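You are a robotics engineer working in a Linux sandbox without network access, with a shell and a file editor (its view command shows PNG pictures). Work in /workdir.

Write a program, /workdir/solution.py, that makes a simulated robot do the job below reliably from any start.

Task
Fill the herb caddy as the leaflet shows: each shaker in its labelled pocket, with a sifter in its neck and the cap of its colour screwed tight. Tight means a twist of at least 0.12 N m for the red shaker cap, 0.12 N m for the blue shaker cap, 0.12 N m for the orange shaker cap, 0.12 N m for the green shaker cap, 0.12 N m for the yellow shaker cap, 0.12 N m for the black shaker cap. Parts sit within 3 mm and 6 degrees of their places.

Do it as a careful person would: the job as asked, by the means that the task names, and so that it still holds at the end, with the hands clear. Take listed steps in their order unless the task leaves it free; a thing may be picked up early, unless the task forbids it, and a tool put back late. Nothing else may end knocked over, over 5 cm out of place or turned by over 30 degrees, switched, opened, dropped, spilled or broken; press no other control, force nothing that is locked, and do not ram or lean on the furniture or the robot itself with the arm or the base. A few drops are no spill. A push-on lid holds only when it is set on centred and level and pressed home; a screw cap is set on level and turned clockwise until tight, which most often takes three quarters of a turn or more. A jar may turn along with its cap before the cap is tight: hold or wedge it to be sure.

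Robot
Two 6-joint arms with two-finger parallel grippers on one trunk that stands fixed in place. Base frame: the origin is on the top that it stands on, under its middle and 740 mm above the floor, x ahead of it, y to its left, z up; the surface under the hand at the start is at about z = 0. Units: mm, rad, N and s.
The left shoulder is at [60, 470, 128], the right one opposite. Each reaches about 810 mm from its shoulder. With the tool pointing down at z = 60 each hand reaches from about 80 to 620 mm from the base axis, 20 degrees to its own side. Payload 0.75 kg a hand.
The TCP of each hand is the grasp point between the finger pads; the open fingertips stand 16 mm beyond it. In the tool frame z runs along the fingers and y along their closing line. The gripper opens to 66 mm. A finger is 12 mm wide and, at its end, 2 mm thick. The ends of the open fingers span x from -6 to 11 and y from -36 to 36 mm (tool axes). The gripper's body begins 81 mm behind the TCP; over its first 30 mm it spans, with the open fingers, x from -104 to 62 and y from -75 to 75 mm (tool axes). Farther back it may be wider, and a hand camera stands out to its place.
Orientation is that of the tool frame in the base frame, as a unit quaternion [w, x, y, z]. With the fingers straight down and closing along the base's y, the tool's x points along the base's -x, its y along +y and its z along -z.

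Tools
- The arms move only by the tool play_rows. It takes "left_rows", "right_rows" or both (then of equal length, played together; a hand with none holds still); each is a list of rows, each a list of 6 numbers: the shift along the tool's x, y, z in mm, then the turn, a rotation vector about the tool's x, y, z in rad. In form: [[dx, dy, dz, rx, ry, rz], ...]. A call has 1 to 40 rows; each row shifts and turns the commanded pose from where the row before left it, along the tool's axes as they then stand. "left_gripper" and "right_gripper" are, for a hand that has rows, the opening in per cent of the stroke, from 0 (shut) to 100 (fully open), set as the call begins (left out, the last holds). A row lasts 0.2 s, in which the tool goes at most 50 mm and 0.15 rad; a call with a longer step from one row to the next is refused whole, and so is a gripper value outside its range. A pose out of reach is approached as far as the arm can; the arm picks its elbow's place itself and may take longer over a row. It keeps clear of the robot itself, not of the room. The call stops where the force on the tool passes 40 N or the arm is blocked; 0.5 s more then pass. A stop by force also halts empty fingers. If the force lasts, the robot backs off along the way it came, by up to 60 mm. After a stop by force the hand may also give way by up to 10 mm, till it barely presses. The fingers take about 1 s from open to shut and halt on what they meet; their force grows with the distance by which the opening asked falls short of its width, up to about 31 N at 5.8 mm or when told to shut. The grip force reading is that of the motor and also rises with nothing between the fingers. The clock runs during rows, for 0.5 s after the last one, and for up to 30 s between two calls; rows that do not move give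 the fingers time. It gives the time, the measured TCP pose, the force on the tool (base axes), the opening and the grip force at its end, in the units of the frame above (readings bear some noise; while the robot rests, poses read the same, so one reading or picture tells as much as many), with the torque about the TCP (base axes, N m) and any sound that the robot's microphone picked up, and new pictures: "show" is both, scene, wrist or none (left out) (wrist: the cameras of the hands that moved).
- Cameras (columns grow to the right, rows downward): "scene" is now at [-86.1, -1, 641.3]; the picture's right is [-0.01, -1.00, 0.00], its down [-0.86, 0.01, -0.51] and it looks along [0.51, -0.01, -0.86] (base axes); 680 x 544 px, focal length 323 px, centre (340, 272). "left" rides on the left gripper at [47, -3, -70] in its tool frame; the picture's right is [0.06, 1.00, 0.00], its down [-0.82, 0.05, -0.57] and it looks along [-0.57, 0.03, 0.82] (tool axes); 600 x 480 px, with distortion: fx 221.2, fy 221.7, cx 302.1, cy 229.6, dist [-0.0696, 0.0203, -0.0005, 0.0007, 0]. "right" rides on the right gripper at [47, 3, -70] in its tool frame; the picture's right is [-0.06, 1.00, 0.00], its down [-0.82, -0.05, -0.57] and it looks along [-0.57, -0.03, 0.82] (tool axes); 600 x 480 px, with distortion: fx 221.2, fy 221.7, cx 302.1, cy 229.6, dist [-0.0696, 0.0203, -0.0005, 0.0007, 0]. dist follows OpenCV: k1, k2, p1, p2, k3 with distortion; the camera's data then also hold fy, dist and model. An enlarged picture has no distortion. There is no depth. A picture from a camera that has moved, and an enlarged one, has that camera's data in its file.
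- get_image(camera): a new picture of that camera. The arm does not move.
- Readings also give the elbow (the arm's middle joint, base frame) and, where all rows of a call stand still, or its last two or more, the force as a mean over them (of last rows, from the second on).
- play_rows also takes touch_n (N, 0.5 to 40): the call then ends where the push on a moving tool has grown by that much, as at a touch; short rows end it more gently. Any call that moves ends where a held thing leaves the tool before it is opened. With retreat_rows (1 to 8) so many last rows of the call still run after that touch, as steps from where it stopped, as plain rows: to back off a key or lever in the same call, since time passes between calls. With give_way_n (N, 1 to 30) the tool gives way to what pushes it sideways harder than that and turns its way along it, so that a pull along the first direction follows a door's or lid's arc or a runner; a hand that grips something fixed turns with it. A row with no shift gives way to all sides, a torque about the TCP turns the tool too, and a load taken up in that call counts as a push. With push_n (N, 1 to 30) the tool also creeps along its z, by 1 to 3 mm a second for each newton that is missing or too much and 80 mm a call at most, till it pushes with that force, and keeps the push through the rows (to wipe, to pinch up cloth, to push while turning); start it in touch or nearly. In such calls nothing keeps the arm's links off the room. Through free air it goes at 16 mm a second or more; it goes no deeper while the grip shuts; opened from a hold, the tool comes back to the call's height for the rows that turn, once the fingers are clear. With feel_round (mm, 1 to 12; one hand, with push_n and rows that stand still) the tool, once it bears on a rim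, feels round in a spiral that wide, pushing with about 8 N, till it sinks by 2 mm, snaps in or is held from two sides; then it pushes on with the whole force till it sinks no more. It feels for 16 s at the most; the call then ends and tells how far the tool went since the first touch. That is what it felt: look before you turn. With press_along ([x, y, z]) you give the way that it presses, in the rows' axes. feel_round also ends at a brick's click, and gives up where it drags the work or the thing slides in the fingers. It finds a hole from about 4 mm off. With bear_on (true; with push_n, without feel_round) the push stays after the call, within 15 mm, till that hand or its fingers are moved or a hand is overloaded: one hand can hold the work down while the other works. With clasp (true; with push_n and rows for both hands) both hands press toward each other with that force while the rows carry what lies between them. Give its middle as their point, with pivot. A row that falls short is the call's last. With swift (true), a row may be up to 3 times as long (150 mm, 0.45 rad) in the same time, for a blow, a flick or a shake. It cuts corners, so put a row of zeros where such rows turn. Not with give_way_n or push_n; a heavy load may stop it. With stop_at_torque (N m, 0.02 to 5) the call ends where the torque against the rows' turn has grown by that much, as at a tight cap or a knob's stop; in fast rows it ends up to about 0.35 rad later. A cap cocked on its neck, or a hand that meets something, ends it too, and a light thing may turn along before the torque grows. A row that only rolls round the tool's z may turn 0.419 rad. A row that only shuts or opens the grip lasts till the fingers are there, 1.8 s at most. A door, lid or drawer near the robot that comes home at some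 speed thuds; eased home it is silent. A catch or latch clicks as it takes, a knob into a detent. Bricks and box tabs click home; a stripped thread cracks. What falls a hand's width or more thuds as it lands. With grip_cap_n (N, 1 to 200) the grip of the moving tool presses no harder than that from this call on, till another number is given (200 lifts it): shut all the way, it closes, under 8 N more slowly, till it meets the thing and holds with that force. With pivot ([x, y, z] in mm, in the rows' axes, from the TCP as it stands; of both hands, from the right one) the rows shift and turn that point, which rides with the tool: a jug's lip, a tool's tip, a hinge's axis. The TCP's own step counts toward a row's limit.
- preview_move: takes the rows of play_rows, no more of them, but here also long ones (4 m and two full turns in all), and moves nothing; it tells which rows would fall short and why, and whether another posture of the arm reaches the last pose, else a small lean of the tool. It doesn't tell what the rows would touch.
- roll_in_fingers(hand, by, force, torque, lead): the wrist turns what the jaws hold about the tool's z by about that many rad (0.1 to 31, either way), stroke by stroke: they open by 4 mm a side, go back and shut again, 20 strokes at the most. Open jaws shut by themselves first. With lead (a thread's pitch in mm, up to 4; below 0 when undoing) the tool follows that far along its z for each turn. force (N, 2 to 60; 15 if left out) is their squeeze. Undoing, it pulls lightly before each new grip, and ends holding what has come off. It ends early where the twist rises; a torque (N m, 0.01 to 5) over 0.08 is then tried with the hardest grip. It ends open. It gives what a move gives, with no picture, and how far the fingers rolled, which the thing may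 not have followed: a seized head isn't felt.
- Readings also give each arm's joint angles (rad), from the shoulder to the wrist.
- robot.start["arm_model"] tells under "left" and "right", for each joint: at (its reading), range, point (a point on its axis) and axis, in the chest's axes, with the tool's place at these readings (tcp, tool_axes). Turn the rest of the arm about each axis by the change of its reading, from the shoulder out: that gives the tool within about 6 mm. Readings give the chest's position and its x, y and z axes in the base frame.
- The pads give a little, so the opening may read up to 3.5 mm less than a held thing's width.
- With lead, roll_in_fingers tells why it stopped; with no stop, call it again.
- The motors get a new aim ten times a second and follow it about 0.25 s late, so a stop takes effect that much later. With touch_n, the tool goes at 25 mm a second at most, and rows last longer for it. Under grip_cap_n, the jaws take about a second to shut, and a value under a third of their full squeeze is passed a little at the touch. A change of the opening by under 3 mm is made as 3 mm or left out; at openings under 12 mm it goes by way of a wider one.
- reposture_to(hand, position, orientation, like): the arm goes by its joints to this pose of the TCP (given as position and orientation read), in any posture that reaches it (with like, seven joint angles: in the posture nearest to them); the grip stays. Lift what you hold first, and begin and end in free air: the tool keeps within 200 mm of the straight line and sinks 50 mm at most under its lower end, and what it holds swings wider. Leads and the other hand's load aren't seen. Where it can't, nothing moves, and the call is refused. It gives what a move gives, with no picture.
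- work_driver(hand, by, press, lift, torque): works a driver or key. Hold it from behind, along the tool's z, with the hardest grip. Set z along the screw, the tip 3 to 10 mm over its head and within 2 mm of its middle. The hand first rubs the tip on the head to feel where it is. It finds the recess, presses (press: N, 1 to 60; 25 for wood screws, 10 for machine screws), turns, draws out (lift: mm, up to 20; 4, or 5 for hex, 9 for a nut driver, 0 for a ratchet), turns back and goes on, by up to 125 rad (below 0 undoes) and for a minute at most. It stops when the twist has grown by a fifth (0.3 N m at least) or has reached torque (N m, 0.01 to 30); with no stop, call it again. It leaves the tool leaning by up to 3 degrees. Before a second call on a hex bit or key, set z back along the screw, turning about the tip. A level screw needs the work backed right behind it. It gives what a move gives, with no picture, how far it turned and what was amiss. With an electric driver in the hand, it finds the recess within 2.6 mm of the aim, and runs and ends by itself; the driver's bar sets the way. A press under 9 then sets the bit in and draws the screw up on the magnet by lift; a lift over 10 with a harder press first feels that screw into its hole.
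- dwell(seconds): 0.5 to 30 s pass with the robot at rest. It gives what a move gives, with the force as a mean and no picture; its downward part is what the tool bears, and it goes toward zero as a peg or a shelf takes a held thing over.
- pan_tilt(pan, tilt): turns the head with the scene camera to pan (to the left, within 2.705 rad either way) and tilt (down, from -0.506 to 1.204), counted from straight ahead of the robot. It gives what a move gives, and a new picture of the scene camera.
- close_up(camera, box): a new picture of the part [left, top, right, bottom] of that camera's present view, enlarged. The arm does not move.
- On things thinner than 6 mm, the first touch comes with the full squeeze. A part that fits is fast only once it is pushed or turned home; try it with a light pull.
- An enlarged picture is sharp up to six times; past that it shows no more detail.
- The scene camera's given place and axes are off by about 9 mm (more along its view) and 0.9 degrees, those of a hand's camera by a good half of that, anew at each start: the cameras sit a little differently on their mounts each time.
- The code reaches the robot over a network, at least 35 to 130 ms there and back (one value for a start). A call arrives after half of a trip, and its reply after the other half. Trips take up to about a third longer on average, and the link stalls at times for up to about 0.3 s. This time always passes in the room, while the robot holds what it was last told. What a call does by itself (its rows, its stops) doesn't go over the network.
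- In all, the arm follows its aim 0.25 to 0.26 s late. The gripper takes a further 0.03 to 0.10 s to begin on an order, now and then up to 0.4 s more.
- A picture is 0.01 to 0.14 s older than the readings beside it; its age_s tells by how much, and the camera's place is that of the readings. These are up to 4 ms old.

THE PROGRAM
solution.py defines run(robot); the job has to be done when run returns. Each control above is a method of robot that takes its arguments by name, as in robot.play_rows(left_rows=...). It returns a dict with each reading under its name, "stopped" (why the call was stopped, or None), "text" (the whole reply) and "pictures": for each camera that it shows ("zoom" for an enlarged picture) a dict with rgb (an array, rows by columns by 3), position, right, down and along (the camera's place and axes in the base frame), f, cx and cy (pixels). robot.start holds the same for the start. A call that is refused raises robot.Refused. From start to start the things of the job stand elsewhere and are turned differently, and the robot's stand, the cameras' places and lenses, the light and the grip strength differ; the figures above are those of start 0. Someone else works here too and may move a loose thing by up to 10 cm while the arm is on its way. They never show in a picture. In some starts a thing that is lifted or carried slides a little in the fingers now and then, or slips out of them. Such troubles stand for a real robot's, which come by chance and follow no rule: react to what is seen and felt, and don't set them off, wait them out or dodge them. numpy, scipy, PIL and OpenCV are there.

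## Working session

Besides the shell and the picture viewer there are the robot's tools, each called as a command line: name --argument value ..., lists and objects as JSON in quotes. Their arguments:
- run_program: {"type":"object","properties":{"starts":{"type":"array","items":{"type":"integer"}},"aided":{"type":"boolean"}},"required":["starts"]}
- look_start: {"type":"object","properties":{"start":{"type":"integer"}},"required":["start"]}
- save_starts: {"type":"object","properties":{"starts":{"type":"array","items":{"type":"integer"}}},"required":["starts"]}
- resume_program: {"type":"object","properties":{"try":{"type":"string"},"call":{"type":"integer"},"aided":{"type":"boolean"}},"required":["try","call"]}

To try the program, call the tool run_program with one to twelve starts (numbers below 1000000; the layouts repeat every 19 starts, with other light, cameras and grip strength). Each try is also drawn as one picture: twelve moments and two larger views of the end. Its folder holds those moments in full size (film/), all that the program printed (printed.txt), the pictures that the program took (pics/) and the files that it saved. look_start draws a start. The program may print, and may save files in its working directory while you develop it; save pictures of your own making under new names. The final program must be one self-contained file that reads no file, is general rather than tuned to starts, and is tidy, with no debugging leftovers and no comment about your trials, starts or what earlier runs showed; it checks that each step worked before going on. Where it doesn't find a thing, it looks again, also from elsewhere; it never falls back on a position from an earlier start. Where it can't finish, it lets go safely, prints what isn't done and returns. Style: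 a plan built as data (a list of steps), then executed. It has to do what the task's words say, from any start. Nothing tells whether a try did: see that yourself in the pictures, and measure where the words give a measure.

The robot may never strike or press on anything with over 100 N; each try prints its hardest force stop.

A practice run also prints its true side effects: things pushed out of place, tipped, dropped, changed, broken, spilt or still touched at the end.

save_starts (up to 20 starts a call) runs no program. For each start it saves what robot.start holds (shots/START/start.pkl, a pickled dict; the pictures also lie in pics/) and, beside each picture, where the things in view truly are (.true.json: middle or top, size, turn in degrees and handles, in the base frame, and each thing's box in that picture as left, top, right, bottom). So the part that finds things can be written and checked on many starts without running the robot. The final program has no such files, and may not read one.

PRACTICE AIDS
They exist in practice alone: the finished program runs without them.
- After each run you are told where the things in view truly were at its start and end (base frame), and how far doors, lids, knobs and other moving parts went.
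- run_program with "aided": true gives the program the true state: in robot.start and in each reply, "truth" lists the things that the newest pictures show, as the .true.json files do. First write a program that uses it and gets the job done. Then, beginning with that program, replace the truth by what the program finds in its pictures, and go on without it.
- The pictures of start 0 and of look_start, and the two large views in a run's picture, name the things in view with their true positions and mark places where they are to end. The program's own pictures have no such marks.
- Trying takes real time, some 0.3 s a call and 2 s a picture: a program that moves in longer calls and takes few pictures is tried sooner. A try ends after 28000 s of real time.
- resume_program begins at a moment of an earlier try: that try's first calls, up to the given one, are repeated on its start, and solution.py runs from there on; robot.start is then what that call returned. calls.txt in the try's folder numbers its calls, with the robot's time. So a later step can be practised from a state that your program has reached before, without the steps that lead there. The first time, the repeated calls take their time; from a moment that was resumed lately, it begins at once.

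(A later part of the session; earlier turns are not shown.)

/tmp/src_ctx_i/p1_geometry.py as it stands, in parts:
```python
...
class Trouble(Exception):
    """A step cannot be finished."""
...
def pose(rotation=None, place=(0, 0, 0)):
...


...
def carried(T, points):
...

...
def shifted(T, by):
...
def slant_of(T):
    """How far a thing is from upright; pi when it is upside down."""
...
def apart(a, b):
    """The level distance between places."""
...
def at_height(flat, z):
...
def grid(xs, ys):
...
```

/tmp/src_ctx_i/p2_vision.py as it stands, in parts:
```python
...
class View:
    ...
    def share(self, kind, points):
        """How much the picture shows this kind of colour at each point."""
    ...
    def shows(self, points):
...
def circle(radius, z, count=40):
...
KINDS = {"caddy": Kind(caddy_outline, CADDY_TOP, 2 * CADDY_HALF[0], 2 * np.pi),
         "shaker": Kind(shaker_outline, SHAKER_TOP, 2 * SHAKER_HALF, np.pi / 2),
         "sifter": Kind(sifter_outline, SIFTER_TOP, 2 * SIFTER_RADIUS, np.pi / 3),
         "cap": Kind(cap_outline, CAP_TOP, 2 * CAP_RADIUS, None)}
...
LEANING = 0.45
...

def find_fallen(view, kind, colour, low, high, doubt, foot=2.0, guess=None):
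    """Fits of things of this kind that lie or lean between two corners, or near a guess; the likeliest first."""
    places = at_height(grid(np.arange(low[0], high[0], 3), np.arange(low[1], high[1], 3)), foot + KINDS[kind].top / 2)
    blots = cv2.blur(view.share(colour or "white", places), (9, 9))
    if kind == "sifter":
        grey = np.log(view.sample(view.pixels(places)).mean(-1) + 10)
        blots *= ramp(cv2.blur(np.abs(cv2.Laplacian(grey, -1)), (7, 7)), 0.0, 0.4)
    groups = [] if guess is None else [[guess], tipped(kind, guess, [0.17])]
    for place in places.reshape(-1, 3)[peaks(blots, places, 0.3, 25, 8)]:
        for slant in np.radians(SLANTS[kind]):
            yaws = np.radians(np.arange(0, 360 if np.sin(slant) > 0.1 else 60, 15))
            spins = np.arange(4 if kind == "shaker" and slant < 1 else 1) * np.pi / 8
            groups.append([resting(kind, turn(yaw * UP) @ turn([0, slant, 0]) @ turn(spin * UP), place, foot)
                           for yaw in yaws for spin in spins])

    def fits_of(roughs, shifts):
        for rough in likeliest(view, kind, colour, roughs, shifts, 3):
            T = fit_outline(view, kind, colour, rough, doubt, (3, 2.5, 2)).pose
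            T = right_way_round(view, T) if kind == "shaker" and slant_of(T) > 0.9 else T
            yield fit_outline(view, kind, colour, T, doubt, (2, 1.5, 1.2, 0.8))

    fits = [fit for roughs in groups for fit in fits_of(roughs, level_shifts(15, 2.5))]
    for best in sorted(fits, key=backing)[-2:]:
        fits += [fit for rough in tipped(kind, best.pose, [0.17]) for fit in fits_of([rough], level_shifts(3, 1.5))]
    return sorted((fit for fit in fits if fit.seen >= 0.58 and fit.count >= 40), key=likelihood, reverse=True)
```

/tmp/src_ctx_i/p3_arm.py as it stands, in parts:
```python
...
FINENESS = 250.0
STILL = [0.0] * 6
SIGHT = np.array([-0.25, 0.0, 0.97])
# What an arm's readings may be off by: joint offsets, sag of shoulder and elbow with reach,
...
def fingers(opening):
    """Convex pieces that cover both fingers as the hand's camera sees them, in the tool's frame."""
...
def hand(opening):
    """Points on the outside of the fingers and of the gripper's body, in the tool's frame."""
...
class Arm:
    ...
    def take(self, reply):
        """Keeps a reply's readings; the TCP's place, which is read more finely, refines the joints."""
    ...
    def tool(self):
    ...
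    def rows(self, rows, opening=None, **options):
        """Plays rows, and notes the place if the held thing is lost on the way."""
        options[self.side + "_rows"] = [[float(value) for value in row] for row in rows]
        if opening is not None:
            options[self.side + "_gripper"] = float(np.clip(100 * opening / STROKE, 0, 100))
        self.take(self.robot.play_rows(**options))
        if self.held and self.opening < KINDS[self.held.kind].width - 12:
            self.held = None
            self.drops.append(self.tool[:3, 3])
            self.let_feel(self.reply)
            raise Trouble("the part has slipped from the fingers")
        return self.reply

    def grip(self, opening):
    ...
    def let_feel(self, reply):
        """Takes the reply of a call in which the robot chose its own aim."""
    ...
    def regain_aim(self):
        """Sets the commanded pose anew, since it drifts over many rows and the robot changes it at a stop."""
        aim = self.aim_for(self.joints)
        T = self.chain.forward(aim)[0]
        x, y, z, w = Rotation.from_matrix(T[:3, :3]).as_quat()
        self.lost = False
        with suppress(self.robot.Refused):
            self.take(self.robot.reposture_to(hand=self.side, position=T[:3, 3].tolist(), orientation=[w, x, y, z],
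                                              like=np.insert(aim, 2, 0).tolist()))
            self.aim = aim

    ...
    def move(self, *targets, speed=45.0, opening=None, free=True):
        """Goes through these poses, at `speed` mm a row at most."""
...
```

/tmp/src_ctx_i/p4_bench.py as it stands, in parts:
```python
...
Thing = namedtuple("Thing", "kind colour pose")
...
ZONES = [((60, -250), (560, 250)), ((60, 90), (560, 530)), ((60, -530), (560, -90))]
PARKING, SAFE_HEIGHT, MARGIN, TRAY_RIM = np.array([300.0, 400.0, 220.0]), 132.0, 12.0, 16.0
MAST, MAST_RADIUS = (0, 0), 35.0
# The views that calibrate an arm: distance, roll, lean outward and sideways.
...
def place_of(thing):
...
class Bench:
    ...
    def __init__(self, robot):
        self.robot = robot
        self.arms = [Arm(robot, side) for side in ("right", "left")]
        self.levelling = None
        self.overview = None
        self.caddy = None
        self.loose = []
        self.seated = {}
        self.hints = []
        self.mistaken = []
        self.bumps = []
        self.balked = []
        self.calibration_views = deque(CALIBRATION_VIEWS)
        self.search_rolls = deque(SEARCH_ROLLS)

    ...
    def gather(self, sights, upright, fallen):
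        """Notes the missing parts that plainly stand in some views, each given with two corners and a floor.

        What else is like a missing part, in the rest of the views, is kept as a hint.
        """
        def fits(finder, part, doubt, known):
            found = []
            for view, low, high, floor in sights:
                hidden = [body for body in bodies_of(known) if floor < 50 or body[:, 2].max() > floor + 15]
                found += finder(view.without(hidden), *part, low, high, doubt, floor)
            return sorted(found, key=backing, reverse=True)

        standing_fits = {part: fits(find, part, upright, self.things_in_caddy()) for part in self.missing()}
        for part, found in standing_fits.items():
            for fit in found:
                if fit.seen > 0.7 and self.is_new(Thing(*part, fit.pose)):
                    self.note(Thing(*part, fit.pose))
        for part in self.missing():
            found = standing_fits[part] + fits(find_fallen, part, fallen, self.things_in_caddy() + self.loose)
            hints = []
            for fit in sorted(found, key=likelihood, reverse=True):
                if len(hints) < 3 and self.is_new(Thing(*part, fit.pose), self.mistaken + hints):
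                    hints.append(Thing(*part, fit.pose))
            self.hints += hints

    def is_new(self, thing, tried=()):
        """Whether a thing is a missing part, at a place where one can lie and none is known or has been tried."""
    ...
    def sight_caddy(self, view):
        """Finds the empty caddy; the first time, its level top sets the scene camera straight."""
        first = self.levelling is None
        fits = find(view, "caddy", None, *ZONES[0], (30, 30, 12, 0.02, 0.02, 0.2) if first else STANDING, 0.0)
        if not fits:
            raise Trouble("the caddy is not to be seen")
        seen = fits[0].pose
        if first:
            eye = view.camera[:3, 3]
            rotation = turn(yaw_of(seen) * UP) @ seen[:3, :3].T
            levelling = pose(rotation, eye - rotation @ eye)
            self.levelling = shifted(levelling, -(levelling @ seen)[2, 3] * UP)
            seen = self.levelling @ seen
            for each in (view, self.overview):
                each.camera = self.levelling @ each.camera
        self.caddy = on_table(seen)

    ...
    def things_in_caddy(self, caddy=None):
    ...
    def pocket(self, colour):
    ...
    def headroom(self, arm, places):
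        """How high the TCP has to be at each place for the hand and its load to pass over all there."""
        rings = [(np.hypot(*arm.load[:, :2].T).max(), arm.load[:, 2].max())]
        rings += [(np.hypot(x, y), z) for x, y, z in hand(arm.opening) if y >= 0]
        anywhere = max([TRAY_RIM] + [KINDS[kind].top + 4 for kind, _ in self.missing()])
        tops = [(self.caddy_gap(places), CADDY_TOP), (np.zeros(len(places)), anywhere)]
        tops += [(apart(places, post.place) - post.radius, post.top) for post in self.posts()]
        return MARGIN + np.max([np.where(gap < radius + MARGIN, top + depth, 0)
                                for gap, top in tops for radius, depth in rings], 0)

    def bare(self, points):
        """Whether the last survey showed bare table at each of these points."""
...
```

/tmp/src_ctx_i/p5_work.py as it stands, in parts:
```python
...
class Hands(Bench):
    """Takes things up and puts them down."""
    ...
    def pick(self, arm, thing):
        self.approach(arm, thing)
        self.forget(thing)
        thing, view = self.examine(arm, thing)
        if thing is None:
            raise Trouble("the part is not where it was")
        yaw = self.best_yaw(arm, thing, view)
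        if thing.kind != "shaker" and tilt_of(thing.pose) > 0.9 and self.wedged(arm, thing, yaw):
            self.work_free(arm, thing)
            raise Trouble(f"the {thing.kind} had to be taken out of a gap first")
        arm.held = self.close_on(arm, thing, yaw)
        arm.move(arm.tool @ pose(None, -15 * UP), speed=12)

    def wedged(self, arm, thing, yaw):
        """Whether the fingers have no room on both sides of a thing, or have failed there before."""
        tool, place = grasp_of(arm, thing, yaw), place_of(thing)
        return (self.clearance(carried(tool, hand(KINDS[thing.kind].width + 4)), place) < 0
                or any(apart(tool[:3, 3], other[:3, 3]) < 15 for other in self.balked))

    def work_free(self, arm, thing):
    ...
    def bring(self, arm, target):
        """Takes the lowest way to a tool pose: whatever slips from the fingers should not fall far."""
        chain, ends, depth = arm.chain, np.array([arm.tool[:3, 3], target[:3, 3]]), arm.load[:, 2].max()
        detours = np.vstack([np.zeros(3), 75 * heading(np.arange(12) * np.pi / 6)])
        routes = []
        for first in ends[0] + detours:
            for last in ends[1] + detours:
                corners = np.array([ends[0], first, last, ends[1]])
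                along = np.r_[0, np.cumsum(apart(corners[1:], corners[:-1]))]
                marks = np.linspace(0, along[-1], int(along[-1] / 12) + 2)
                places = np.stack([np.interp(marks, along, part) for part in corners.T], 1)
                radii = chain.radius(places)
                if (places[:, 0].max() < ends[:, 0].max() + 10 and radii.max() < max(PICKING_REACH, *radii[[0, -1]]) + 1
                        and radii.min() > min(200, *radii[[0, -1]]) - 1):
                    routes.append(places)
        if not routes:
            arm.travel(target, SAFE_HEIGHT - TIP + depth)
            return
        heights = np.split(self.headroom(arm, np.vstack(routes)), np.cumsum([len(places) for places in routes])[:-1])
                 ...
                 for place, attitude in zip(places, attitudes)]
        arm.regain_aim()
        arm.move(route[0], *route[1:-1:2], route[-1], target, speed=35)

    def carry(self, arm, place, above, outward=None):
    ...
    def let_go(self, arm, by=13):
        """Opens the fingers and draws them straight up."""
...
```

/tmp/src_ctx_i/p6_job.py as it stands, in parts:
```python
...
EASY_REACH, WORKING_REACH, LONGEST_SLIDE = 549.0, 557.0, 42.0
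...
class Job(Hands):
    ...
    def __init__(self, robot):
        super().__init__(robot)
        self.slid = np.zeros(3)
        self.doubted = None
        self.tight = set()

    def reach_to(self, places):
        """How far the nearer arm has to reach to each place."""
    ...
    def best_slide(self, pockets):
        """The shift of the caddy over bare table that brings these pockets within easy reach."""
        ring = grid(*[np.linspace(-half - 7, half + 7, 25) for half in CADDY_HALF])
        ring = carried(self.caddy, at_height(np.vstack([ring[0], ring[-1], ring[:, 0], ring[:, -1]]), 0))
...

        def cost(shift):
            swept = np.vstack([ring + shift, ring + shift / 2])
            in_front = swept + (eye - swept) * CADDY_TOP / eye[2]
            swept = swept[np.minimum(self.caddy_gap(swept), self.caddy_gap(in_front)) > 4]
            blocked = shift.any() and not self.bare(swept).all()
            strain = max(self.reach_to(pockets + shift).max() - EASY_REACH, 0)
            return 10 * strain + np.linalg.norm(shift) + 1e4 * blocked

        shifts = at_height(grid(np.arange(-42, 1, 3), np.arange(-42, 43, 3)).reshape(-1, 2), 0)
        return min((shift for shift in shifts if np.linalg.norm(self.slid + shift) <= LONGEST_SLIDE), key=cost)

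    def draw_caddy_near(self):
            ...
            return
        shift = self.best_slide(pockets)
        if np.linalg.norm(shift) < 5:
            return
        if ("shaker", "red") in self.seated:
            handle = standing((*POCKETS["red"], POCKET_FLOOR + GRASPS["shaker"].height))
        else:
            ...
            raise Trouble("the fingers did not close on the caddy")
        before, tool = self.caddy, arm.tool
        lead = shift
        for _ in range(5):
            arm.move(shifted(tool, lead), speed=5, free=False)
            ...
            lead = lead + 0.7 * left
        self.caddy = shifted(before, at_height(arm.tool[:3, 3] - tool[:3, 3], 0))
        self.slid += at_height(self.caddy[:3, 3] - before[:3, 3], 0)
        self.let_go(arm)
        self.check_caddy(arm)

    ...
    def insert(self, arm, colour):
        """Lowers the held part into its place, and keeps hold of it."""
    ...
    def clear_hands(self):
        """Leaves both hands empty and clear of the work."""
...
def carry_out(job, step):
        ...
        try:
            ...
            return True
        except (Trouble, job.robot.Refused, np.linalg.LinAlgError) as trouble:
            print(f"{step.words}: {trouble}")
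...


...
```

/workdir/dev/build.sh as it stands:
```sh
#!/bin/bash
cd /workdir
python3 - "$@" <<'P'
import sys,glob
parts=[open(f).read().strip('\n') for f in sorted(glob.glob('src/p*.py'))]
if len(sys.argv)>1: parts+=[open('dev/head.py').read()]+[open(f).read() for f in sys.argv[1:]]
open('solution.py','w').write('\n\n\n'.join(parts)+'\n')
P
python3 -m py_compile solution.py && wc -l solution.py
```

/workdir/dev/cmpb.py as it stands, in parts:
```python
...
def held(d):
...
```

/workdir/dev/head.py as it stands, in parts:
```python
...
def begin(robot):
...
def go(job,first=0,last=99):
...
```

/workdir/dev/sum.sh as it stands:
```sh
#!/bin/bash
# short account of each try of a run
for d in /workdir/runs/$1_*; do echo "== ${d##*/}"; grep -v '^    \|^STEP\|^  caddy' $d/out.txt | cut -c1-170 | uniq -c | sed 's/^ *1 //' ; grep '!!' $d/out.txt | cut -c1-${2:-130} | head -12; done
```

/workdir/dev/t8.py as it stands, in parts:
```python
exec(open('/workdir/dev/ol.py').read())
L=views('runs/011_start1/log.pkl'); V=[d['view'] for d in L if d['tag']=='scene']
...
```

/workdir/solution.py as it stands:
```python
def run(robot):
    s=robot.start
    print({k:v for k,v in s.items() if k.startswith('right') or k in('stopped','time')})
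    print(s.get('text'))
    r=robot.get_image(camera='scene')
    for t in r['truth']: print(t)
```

View /workdir/runs/056_start310/pics/076_zoom.png

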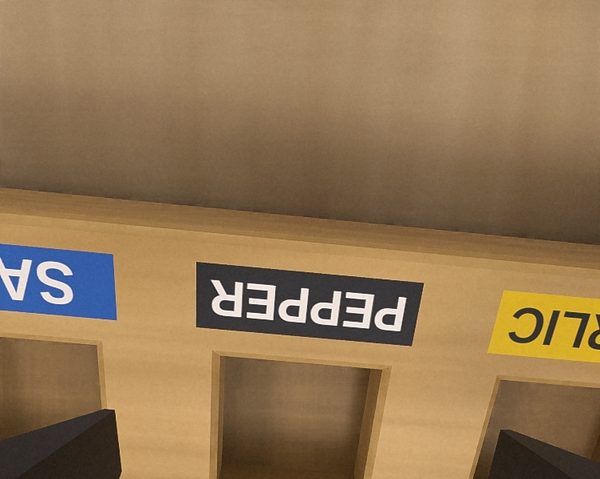

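```bash
cd /workdir && cat > /tmp/ed.py <<'E'
import sys; sys.path.insert(0,'/workdir/dev'); from sub import *
sub('src/p2_vision.py',
'''def find_fallen(view, kind,''','''def is_filled(view, colour, T):
    """Whether a cap's outline is filled with its colour, as a label's is not."""
    points = carried(T, np.vstack([circle(radius, z, 12)[0] for radius in (9, 18) for z in (3, CAP_TOP - 3)]))
    return view.share(colour, points).sum() > 0.4 * view.shows(points).sum()


def find_fallen(view, kind,''',
'''    return sorted((fit for fit in fits if fit.seen >= 0.58 and fit.count >= 40), key=likelihood, reverse=True)''',
'''    fits = [fit for fit in fits if fit.seen >= 0.58 and fit.count >= 40]
    return sorted((fit for fit in fits if kind != "cap" or is_filled(view, colour, fit.pose)),
                  key=likelihood, reverse=True)''')
sub('src/p3_arm.py',
'''STILL = [0.0] * 6
''','''# Under this opening the fingers hold a shaker by its neck, and it hangs so much lower than it was taken.
NECK_OPENING, NECK_DROP = 37.8, 19.5
STILL = [0.0] * 6
''',
'''        """Plays rows, and notes the place if the held thing is lost on the way."""
''','''        """Plays rows with this hand."""
''',
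'''        self.take(self.robot.play_rows(**options))
        if self.held and self.opening < KINDS[self.held.kind].width - 12:
            self.held = None
            self.drops.append(self.tool[:3, 3])
            self.let_feel(self.reply)
            raise Trouble("the part has slipped from the fingers")
        return self.reply
''','''        return self.mind_load(self.robot.play_rows(**options))

    def mind_load(self, reply):
        """Takes a reply, and feels whether the held thing has slid down or is lost."""
        before = self.opening
        self.take(reply)
        if self.held and self.opening < KINDS[self.held.kind].width - 12:
            self.held = None
            self.drops.append(self.tool[:3, 3])
            self.let_feel(reply)
            raise Trouble("the part has slipped from the fingers")
        if self.held and self.held.kind == "shaker" and self.opening < NECK_OPENING <= before:
            self.held = self.held._replace(pose=self.held.pose @ pose(None, -NECK_DROP * UP))
            self.let_feel(reply)
            raise Trouble("the shaker has slid down in the fingers")
        return reply
''',
'''            self.take(self.robot.reposture_to(hand=self.side, position=T[:3, 3].tolist(), orientation=[w, x, y, z],
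                                              like=np.insert(aim, 2, 0).tolist()))
''','''            self.mind_load(self.robot.reposture_to(hand=self.side, position=T[:3, 3].tolist(),
                                                   orientation=[w, x, y, z], like=np.insert(aim, 2, 0).tolist()))
''')
sub('src/p4_bench.py',
'''PARKING, SAFE_HEIGHT, MARGIN, TRAY_RIM = np.array([300.0, 400.0, 220.0]), 132.0, 12.0, 16.0
''','''PARKING, SAFE_HEIGHT, TRAY_RIM = np.array([300.0, 400.0, 220.0]), 132.0, 16.0
# The room that is kept beside a carried thing, and under it, since it may slide in the fingers.
SIDE_ROOM, ROOM_BELOW = 12.0, 18.0
''',
'''        return MARGIN + np.max([np.where(gap < radius + MARGIN, top + depth, 0)
                                for gap, top in tops for radius, depth in rings], 0)
''','''        return ROOM_BELOW + np.max([np.where(gap < radius + SIDE_ROOM, top + depth, 0)
                                    for gap, top in tops for radius, depth in rings], 0)
''',
'''        self.caddy = None
        self.loose = []''','''        self.caddy = None
        self.caddy_home = None
        self.loose = []''',
'''            seen = self.levelling @ seen
''','''            seen = self.levelling @ seen
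            self.caddy_home = seen[:3, 3]
''',
'''            found = standing_fits[part] + fits(find_fallen, part, fallen, self.things_in_caddy() + self.loose)
            hints = []
            for fit in sorted(found, key=likelihood, reverse=True):
                if len(hints) < 3 and self.is_new(Thing(*part, fit.pose), self.mistaken + hints):
                    hints.append(Thing(*part, fit.pose))
            self.hints += hints
''','''            found = standing_fits[part] + fits(find_fallen, part, fallen, self.things_in_caddy() + self.loose)
            hints = []
            for fit in sorted(found, key=likelihood, reverse=True):
                if len(hints) < 3 and self.is_new(Thing(*part, fit.pose), self.mistaken + hints):
                    hints.append(Thing(*part, fit.pose))
            self.hints += sorted(hints, key=lambda hint: slant_of(hint.pose) > LEANING)
''')
sub('src/p5_work.py',
'''        arm.move(arm.tool @ pose(None, -15 * UP), speed=12)

''','''        try:
            arm.move(arm.tool @ pose(None, -15 * UP), speed=12)
            arm.regain_aim()
        except Trouble:
            self.let_go(arm)
            raise

''',
'''        """Takes the lowest way to a tool pose: whatever slips from the fingers should not fall far."""
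''','''        """Takes the lowest way to a tool pose, so that nothing can fall far, and feels the grip after each leg."""
''',
'''        arm.regain_aim()
        arm.move(route[0], *route[1:-1:2], route[-1], target, speed=35)
''','''        route = [route[0], *route[1:-1:2], route[-1], target]
        for leg in np.array_split(route, len(route) // 6 + 1):
            arm.move(*leg, speed=35)
''')
sub('src/p6_job.py',
'''        self.slid = np.zeros(3)
''','',
'''        """The shift of the caddy over bare table that brings these pockets within easy reach."""
''','''        """The shift over bare table that brings these pockets within easy reach, the caddy staying near its home."""
''',
'''            swept = np.vstack([ring + shift, ring + shift / 2])
''','''            swept = np.vstack([ring + share * shift for share in (0.25, 0.5, 0.75, 1)])
''',
'''            blocked = shift.any() and not self.bare(swept).all()
''','''            near = any((apart(swept, place_of(thing)) < 25).any() for thing in self.loose)
            blocked = shift.any() and (near or not self.bare(swept).all())
''',
'''        shifts = at_height(grid(np.arange(-42, 1, 3), np.arange(-42, 43, 3)).reshape(-1, 2), 0)
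        return min((shift for shift in shifts if np.linalg.norm(self.slid + shift) <= LONGEST_SLIDE), key=cost)
''','''        shifts = at_height(grid(np.arange(-90, 1, 3), np.arange(-90, 91, 3)).reshape(-1, 2), 0)
        astray = apart(self.caddy[:3, 3] + shifts, self.caddy_home)
        return min(shifts[astray <= max(LONGEST_SLIDE, *astray[~shifts.any(1)])], key=cost)
''',
'''        shift = self.best_slide(pockets)
        if np.linalg.norm(shift) < 5:
            return
''','''        if any(arm.held for arm in self.arms):
            self.clear_hands()
        shift = self.best_slide(pockets)
        if np.linalg.norm(shift) < 5:
            return
''',
'''        self.slid += at_height(self.caddy[:3, 3] - before[:3, 3], 0)
''','',
'''        before, tool = self.caddy, arm.tool
        lead = shift
''','''        tool, lead = arm.tool, shift
''',
'''        self.caddy = shifted(before, at_height''','''        self.caddy = shifted(self.caddy, at_height''',
'np.linalg.LinAlgError','ValueError')
E
python3 /tmp/ed.py && dev/build.sh dev/full.py && grep -n "MARGIN\|slid\b" src/*.py; awk 'length>120{print FILENAME": "FNR}' src/*.py
```

```text
2330 solution.py
src/p2_vision.py:581:    It counts as having slid or swung there only if that fits `trust` times as well as the guess.
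src/p3_arm.py:217:        """Takes a reply, and feels whether the held thing has slid down or is lost."""
src/p3_arm.py:228:            raise Trouble("the shaker has slid down in the fingers")
```

```bash
cd /workdir && cat > dev/y2.py <<'E'
def run(robot):
    robot=begin(robot); job=Job(robot); done=set()
    def fumble(arm):
        s=arm.side
        ROBOT.play_rows(**{s+'_rows':[STILL],s+'_gripper':100*46/66})
        ROBOT.play_rows(**{s+'_rows':[STILL],s+'_gripper':0})
        print('  FORCED slide')
    ra=Arm.regain_aim
    def regain_aim(arm):
        if arm.held and arm.held.colour=='orange' and arm.held.kind=='shaker' and 'a' not in done:
            done.add('a'); fumble(arm)
        ra(arm)
    Arm.regain_aim=regain_aim
    ca=Hands.carry
    def carry(self,arm,place,above,outward=None):
        yaw=ca(self,arm,place,above,outward)
        if arm.held.kind=='shaker' and outward is not None:
            if arm.held.colour=='red' and 'b' not in done:
                done.add('b'); arm.move(shifted(arm.tool,self.caddy[:3,:3]@[0,-41,0]),speed=15); fumble(arm); arm.rows([STILL])
            if arm.held.colour=='green' and 'c' not in done:
                global WORKING_REACH,EASY_REACH
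                done.add('c'); r=self.reach_to(np.array([self.pocket(c)[:3,3] for c in POCKETS])).max()
                WORKING_REACH,EASY_REACH=r-3,r-14
                raise Trouble('FORCED reach %.0f'%r)
        return yaw
    Hands.carry=carry
    bs=Job.best_slide
    def best_slide(self,p):
        global WORKING_REACH,EASY_REACH
        r=bs(self,p); WORKING_REACH,EASY_REACH=557.0,549.0; return r
    Job.best_slide=best_slide
    go(job,0,10)
E
dev/build.sh dev/y2.py
```

```text
2360 solution.py
```

run_program --starts '[310,308,304,306,311,147]' --aided true

```text
start 310: the program ran to its end; ended at 778 s after 474 calls; force stops 0; side effects: none; picture: runs/061_start310/film.png
truly, at the start (base frame, mm): bamboo herb caddy middle [352.0, -29.0, 17.0], turned 178.0 degrees; garlic shaker middle [431.0, 326.0, 41.0], turned -92.0 degrees; white sifter middle [285.0, 317.0, 11.0], turned -87.0 degrees; oregano shaker middle [435.0, 254.0, 41.0], turned -83.0 degrees; white sifter middle [289.0, 245.0, 11.0], turned -87.0 degrees; salt shaker middle [439.0, 182.0, 41.0], turned -79.0 degrees; white sifter middle [294.0, 173.0, 11.0], turned -87.0 degrees; chilli shaker middle [449.0, -226.0, 41.0], turned -93.0 degrees; white sifter middle [303.0, -231.0, 11.0], turned -88.0 degrees; pepper shaker middle [452.0, -298.0, 41.0], turned -84.0 degrees; white sifter middle [306.0, -303.0, 11.0], turned -88.0 degrees; seasoning shaker middle [454.0, -370.0, 41.0], turned -80.0 degrees; white sifter middle [288.0, -362.0, 11.0], turned 40.0 degrees; red shaker cap middle [358.0, 321.0, 15.0], turned -87.0 degrees; blue shaker cap middle [362.0, 250.0, 15.0], turned -87.0 degrees; orange shaker cap middle [366.0, 178.0, 15.0], turned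 -87.0 degrees
truly, at the end (base frame, mm): bamboo herb caddy middle [329.0, -63.0, 17.0], turned 177.0 degrees; garlic shaker middle [407.0, -34.0, 49.0], turned 177.0 degrees; white sifter middle [285.0, 317.0, 11.0], turned -87.0 degrees; oregano shaker middle [402.0, -117.0, 49.0], turned 87.0 degrees; white sifter middle [289.0, 245.0, 11.0], turned -87.0 degrees; salt shaker middle [256.0, -27.0, 49.0], turned 176.0 degrees; white sifter middle [294.0, 173.0, 11.0], turned -87.0 degrees; chilli shaker middle [327.0, -112.0, 49.0], turned 177.0 degrees; white sifter middle [297.0, -224.0, 11.0], turned -91.0 degrees; pepper shaker middle [331.0, -32.0, 49.0], turned 177.0 degrees; white sifter middle [306.0, -302.0, 11.0], turned -88.0 degrees; seasoning shaker middle [251.0, -108.0, 49.0], turned -3.0 degrees; white sifter middle [288.0, -362.0, 11.0], turned 40.0 degrees; red shaker cap middle [358.0, 321.0, 15.0], turned -87.0 degrees; blue shaker cap middle [362.0, 250.0, 15.0], turned -87.0 degrees; orange shaker cap middle [366.0, 178.0, 15.0], turned -87.0 degrees

start 308: the program ran to its end; ended at 472 s after 325 calls; force stops 1, the hardest at 40 N; side effects: none; picture: runs/061_start308/film.png
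truly, at the start (base frame, mm): bamboo herb caddy middle [327.0, 12.0, 17.0], turned -93.0 degrees; garlic shaker middle [380.0, 395.0, 41.0], turned -89.0 degrees; white sifter middle [234.0, 379.0, 11.0], turned -84.0 degrees; oregano shaker middle [388.0, 323.0, 41.0], turned -80.0 degrees; white sifter middle [242.0, 307.0, 11.0], turned -84.0 degrees; salt shaker middle [396.0, 252.0, 41.0], turned -76.0 degrees; white sifter middle [250.0, 235.0, 11.0], turned -84.0 degrees; chilli shaker middle [402.0, -183.0, 41.0], turned -95.0 degrees; white sifter middle [256.0, -183.0, 11.0], turned -90.0 degrees; pepper shaker middle [401.0, -255.0, 41.0], turned -86.0 degrees; white sifter middle [243.0, -354.0, 11.0], turned 24.0 degrees; seasoning shaker middle [401.0, -327.0, 41.0], turned -82.0 degrees; white sifter middle [89.0, -263.0, 7.0], turned 50.0 degrees; red shaker cap middle [307.0, 387.0, 15.0], turned -84.0 degrees; blue shaker cap middle [315.0, 315.0, 15.0], turned -84.0 degrees; orange shaker cap middle [323.0, 244.0, 15.0], turned -84.0 degrees
truly, at the end (base frame, mm): bamboo herb caddy middle [319.0, 20.0, 17.0], turned -90.0 degrees; garlic shaker middle [288.0, 95.0, 49.0], turned 0.0 degrees; white sifter middle [234.0, 379.0, 11.0], turned -84.0 degrees; oregano shaker middle [369.0, 96.0, 49.0], turned 90.0 degrees; white sifter middle [242.0, 307.0, 11.0], turned -84.0 degrees; salt shaker middle [287.0, -56.0, 49.0], turned 0.0 degrees; white sifter middle [250.0, 235.0, 11.0], turned -84.0 degrees; chilli shaker middle [368.0, 20.0, 49.0], turned -91.0 degrees; white sifter middle [256.0, -183.0, 11.0], turned -90.0 degrees; pepper shaker middle [287.0, 20.0, 49.0], turned 0.0 degrees; white sifter middle [243.0, -354.0, 11.0],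 turned 24.0 degrees; seasoning shaker middle [369.0, -56.0, 49.0], turned 180.0 degrees; white sifter middle [89.0, -263.0, 7.0], turned 50.0 degrees; red shaker cap middle [307.0, 387.0, 15.0], turned -84.0 degrees; blue shaker cap middle [315.0, 315.0, 15.0], turned -84.0 degrees; orange shaker cap middle [323.0, 244.0, 15.0], turned -84.0 degrees

start 304: the program ran to its end; ended at 512 s after 340 calls; force stops 0; side effects: none; picture: runs/061_start304/film.png
truly, at the start (base frame, mm): bamboo herb caddy middle [306.0, 25.0, 17.0], turned 20.0 degrees; garlic shaker middle [407.0, 371.0, 41.0], turned -95.0 degrees; white sifter middle [261.0, 371.0, 11.0], turned -90.0 degrees; oregano shaker middle [407.0, 299.0, 41.0], turned -86.0 degrees; white sifter middle [261.0, 299.0, 11.0], turned -90.0 degrees; salt shaker middle [407.0, 227.0, 41.0], turned -82.0 degrees; white sifter middle [261.0, 227.0, 11.0], turned -90.0 degrees; chilli shaker middle [394.0, -178.0, 41.0], turned -95.0 degrees; white sifter middle [248.0, -178.0, 11.0], turned -90.0 degrees; pepper shaker middle [394.0, -250.0, 41.0], turned -86.0 degrees; white sifter middle [172.0, -294.0, 7.0], turned 154.0 degrees; seasoning shaker middle [394.0, -322.0, 41.0], turned -82.0 degrees; white sifter middle [248.0, -322.0, 11.0], turned -90.0 degrees; red shaker cap middle [334.0, 371.0, 15.0], turned -90.0 degrees; blue shaker cap middle [334.0, 299.0, 15.0], turned -90.0 degrees; orange shaker cap middle [334.0, 227.0, 15.0], turned -90.0 degrees
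truly, at the end (base frame, mm): bamboo herb caddy middle [299.0, 34.0, 17.0], turned 20.0 degrees; garlic shaker middle [239.0, -22.0, 49.0], turned 110.0 degrees; white sifter middle [261.0, 371.0, 11.0], turned -90.0 degrees; oregano shaker middle [211.0, 54.0, 49.0], turned -160.0 degrees; white sifter middle [261.0, 299.0, 11.0], turned -90.0 degrees; salt shaker middle [381.0, 31.0, 49.0], turned -70.0 degrees; white sifter middle [261.0, 227.0, 11.0], turned -90.0 degrees; chilli shaker middle [281.0, 81.0, 49.0], turned 19.0 degrees; white sifter middle [247.0, -172.0, 11.0], turned -101.0 degrees; pepper shaker middle [311.0, 4.0, 49.0], turned -69.0 degrees; white sifter middle [172.0, -294.0, 7.0], turned 154.0 degrees; seasoning shaker middle [354.0, 106.0, 49.0], turned 20.0 degrees; white sifter middle [248.0, -322.0, 11.0], turned -90.0 degrees; red shaker cap middle [334.0, 371.0, 15.0], turned -90.0 degrees; blue shaker cap middle [334.0, 299.0, 15.0], turned -90.0 degrees; orange shaker cap middle [334.0, 227.0, 15.0], turned -90.0 degrees

start 306: the program ran to its end; ended at 688 s after 390 calls; force stops 0; side effects: none; picture: runs/061_start306/film.png
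truly, at the start (base frame, mm): bamboo herb caddy middle [331.0, -21.0, 17.0], turned 95.0 degrees; garlic shaker middle [394.0, 333.0, 41.0], turned -91.0 degrees; white sifter middle [248.0, 324.0, 11.0], turned -86.0 degrees; oregano shaker middle [398.0, 262.0, 41.0], turned -82.0 degrees; white sifter middle [252.0, 253.0, 11.0], turned -86.0 degrees; salt shaker middle [403.0, 190.0, 41.0], turned -78.0 degrees; white sifter middle [257.0, 181.0, 11.0], turned -86.0 degrees; chilli shaker middle [400.0, -230.0, 41.0], turned -96.0 degrees; white sifter middle [254.0, -229.0, 11.0], turned -91.0 degrees; pepper shaker middle [400.0, -302.0, 41.0], turned -87.0 degrees; white sifter middle [109.0, -336.0, 7.0], turned -40.0 degrees; seasoning shaker middle [399.0, -374.0, 41.0], turned -83.0 degrees; white sifter middle [179.0, -395.0, 7.0], turned -80.0 degrees; red shaker cap middle [321.0, 329.0, 15.0], turned -86.0 degrees; blue shaker cap middle [325.0, 257.0, 15.0], turned -86.0 degrees; orange shaker cap middle [330.0, 185.0, 15.0], turned -86.0 degrees
truly, at the end (base frame, mm): bamboo herb caddy middle [322.0, -31.0, 17.0], turned 96.0 degrees; garlic shaker middle [362.0, -102.0, 49.0], turned 6.0 degrees; white sifter middle [248.0, 324.0, 11.0], turned -86.0 degrees; oregano shaker middle [280.0, -111.0, 49.0], turned 96.0 degrees; white sifter middle [252.0, 253.0, 11.0], turned -86.0 degrees; salt shaker middle [346.0, 48.0, 49.0], turned 6.0 degrees; white sifter middle [257.0, 181.0, 11.0], turned -86.0 degrees; chilli shaker middle [272.0, -36.0, 49.0], turned 4.0 degrees; white sifter middle [254.0, -229.0, 11.0], turned -91.0 degrees; pepper shaker middle [354.0, -27.0, 49.0], turned 6.0 degrees; white sifter middle [109.0, -336.0, 7.0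], turned -40.0 degrees; seasoning shaker middle [265.0, 40.0, 49.0], turned 96.0 degrees; white sifter middle [179.0, -395.0, 7.0], turned -80.0 degrees; red shaker cap middle [321.0, 329.0, 15.0], turned -86.0 degrees; blue shaker cap middle [325.0, 257.0, 15.0], turned -86.0 degrees; orange shaker cap middle [330.0, 185.0, 15.0], turned -86.0 degrees

start 311: the program ran to its end; ended at 678 s after 373 calls; force stops 0; side effects: none; picture: runs/061_start311/film.png
truly, at the start (base frame, mm): bamboo herb caddy middle [303.0, 30.0, 17.0], turned 170.0 degrees; garlic shaker middle [387.0, 385.0, 41.0], turned -90.0 degrees; white sifter middle [242.0, 373.0, 11.0], turned -85.0 degrees; oregano shaker middle [393.0, 313.0, 41.0], turned -81.0 degrees; white sifter middle [248.0, 301.0, 11.0], turned -85.0 degrees; salt shaker middle [399.0, 241.0, 41.0], turned -77.0 degrees; white sifter middle [254.0, 229.0, 11.0], turned -85.0 degrees; chilli shaker middle [394.0, -178.0, 41.0], turned -95.0 degrees; white sifter middle [248.0, -178.0, 11.0], turned -90.0 degrees; pepper shaker middle [394.0, -250.0, 41.0], turned -86.0 degrees; white sifter middle [175.0, -257.0, 7.0], turned 8.0 degrees; seasoning shaker middle [394.0, -322.0, 41.0], turned -82.0 degrees; white sifter middle [221.0, -324.0, 11.0], turned -134.0 degrees; red shaker cap middle [314.0, 379.0, 15.0], turned -85.0 degrees; blue shaker cap middle [320.0, 307.0, 15.0], turned -85.0 degrees; orange shaker cap middle [326.0, 235.0, 15.0], turned -85.0 degrees
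truly, at the end (base frame, mm): bamboo herb caddy middle [280.0, 28.0, 17.0], turned 165.0 degrees; garlic shaker middle [362.0, 40.0, 49.0], turned -105.0 degrees; white sifter middle [242.0, 373.0, 11.0], turned -85.0 degrees; oregano shaker middle [340.0, -41.0, 49.0], turned 164.0 degrees; white sifter middle [248.0, 301.0, 11.0], turned -85.0 degrees; salt shaker middle [215.0, 79.0, 49.0], turned 75.0 degrees; white sifter middle [254.0, 229.0, 11.0], turned -85.0 degrees; chilli shaker middle [267.0, -20.0, 49.0], turned 168.0 degrees; white sifter middle [248.0, -178.0, 11.0], turned -90.0 degrees; pepper shaker middle [288.0, 60.0, 49.0], turned -15.0 degrees; white sifter middle [175.0, -257.0, 7.0], turned 8.0 degrees; seasoning shaker middle [194.0, 0.0, 49.0], turned -15.0 degrees; white sifter middle [221.0, -324.0, 11.0], turned -134.0 degrees; red shaker cap middle [314.0, 379.0, 15.0], turned -85.0 degrees; blue shaker cap middle [320.0, 307.0, 15.0], turned -85.0 degrees; orange shaker cap middle [326.0, 235.0, 15.0], turned -85.0 degrees

start 147: the program ran to its end; ended at 593 s after 347 calls; force stops 0; side effects: none; picture: runs/061_start147/film.png
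truly, at the start (base frame, mm): bamboo herb caddy middle [292.0, 27.0, 17.0], turned -66.0 degrees; garlic shaker middle [394.0, 392.0, 41.0], turned -95.0 degrees; white sifter middle [248.0, 392.0, 11.0], turned -90.0 degrees; oregano shaker middle [394.0, 320.0, 41.0], turned -86.0 degrees; white sifter middle [248.0, 320.0, 11.0], turned -90.0 degrees; salt shaker middle [394.0, 248.0, 41.0], turned -82.0 degrees; white sifter middle [248.0, 248.0, 11.0], turned -90.0 degrees; chilli shaker middle [394.0, -178.0, 41.0], turned -95.0 degrees; white sifter middle [248.0, -178.0, 11.0], turned -90.0 degrees; pepper shaker middle [394.0, -250.0, 41.0], turned -86.0 degrees; white sifter middle [170.0, -339.0, 7.0], turned 5.0 degrees; seasoning shaker middle [394.0, -322.0, 41.0], turned -82.0 degrees; white sifter middle [256.0, -342.0, 11.0], turned 165.0 degrees; red shaker cap middle [321.0, 392.0, 15.0], turned -90.0 degrees; blue shaker cap middle [321.0, 320.0, 15.0], turned -90.0 degrees; orange shaker cap middle [321.0, 248.0, 15.0], turned -90.0 degrees
truly, at the end (base frame, mm): bamboo herb caddy middle [266.0, 18.0, 17.0], turned -63.0 degrees; garlic shaker middle [203.0, 72.0, 49.0], turned -153.0 degrees; white sifter middle [248.0, 392.0, 11.0], turned -90.0 degrees; oregano shaker middle [274.0, 108.0, 49.0], turned -63.0 degrees; white sifter middle [248.0, 320.0, 11.0], turned -90.0 degrees; salt shaker middle [273.0, -63.0, 49.0], turned 27.0 degrees; white sifter middle [248.0, 248.0, 11.0], turned -90.0 degrees; chilli shaker middle [310.0, 41.0, 49.0], turned 26.0 degrees; white sifter middle [249.0, -175.0, 11.0], turned -90.0 degrees; pepper shaker middle [237.0, 3.0, 49.0], turned 27.0 degrees; white sifter middle [170.0, -339.0,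 7.0], turned 5.0 degrees; seasoning shaker middle [345.0, -25.0, 49.0], turned -153.0 degrees; white sifter middle [256.0, -340.0, 11.0], turned 165.0 degrees; red shaker cap middle [321.0, 392.0, 15.0], turned -90.0 degrees; blue shaker cap middle [321.0, 320.0, 15.0], turned -90.0 degrees; orange shaker cap middle [321.0, 248.0, 15.0], turned -90.0 degrees
```

```bash
cd /workdir && dev/sum.sh 061; grep -h "best_slide\|set_down" runs/061*/out.txt
```

```text
== 061_start147
      2   FORCED slide
stand the red shaker in its pocket: the shaker has slid down in the fingers
stand the green shaker in its pocket: FORCED reach 544
DONE call 347 t 592.6 real 828
== 061_start304
      2   FORCED slide
stand the red shaker in its pocket: the shaker has slid down in the fingers
stand the green shaker in its pocket: FORCED reach 556
DONE call 340 t 511.3 real 589
== 061_start306
  FORCED slide
stand the orange shaker in its pocket: the shaker has slid down in the fingers
  FORCED slide
stand the red shaker in its pocket: the shaker has slid down in the fingers
stand the green shaker in its pocket: FORCED reach 542
stand the black shaker in its pocket: the part is not where it was
DONE call 390 t 687.7 real 818
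== 061_start308
  FORCED slide
stand the orange shaker in its pocket: the shaker has slid down in the fingers
  FORCED slide
stand the green shaker in its pocket: FORCED reach 556
DONE call 325 t 472.0 real 516
    !! 74 stopped in row 8 (right hand): the force on the tool passed its limit at 40 N (the readings are from after the stop); th
== 061_start310
  FORCED slide
stand the orange shaker in its pocket: the part has slipped from the fingers
  FORCED slide
stand the green shaker in its pocket: the part has slipped from the fingers
stand the green shaker in its pocket: FORCED reach 555
DONE call 474 t 777.9 real 852
    !! 88 stopped in row 6 (right hand): the held thing left the tool; the commanded pose is now the measured one []
    !! 232 stopped in row 5 (right hand): the held thing left the tool; the commanded pose is now the measured one []
== 061_start311
  FORCED slide
stand the orange shaker in its pocket: the shaker has slid down in the fingers
  FORCED slide
stand the red shaker in its pocket: the shaker has slid down in the fingers
stand the green shaker in its pocket: FORCED reach 536
DONE call 373 t 677.7 real 827
    set_down [155.4 -69.4   0. ] y89.7 t0.0 #104-113
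    set_down [104.7 134.3   0. ] y0.2 t0.0 #186-195
    best_slide (array([-21.,  -3.,   0.]), np.float64(543.905960184177), np.float64(529.8568375306485)) #197-197
    set_down [ 142.4 -100.6    0. ] y-0.1 t0.0 #254-264
    set_down [134.2 -94.    0. ] y-0.0 t0.0 #71-81
    set_down [134.8 -95.2   0. ] y89.8 t0.0 #118-127
    set_down [120.  123.5   0. ] y-0.0 t0.0 #201-210
    best_slide (array([-12.,   9.,   0.]), np.float64(556.0633140201008), np.float64(541.6994942884693)) #212-212
    set_down [171.5  -3.7   0. ] y-0.1 t0.0 #83-93
    set_down [171.1  -5.7   0. ] y0.1 t0.0 #182-192
    set_down [155.3 -83.1   0. ] y-0.2 t0.0 #216-226
    best_slide (array([-12.,  -9.,   0.]), np.float64(542.0068362645715), np.float64(527.9212846151676)) #228-228
    set_down [163.6 -41.4   0. ] y-0.7 t0.0 #352-362
    set_down [166.7  40.7   0. ] y89.9 t0.0 #112-121
    set_down [149.6  82.9   0. ] y-0.1 t0.0 #175-185
    best_slide (array([-12.,   9.,   0.]), np.float64(555.5007375204884), np.float64(541.336627843042)) #187-187
    set_down [155.3  69.8   0. ] y0.7 t0.0 #234-243
    best_slide (array([-21., -36.,   0.]), np.float64(596.1239969209716), np.float64(554.7802687130666)) #58-58
    best_slide (array([-6., -3.,  0.]), np.float64(559.8030466507785), np.float64(553.768086296837)) #103-103
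    set_down [  74.7 -224.1    0. ] y-3.9 t0.0 #125-135
    set_down [155.2  69.8   0. ] y-0.5 t0.0 #211-220
    set_down [  75.1 -225.3    0. ] y176.5 t0.0 #259-279
    set_down [ 131.5 -110.9    0. ] y-179.8 t0.0 #302-312
    best_slide (array([0., 0., 0.]), np.float64(554.8968112806543), np.float64(554.8968112806543)) #314-314
    set_down [156.2  70.5   0. ] y90.2 t0.0 #437-447
    set_down [135.9 -90.1   0. ] y-0.1 t0.0 #178-189
    set_down [140.6 -99.2   0. ] y-0.0 t0.0 #217-226
    best_slide (array([-21.,  -3.,   0.]), np.float64(535.6197217950938), np.float64(521.4079263796139)) #228-228
    set_down [135.5 -89.6   0. ] y0.0 t0.0 #307-316
```

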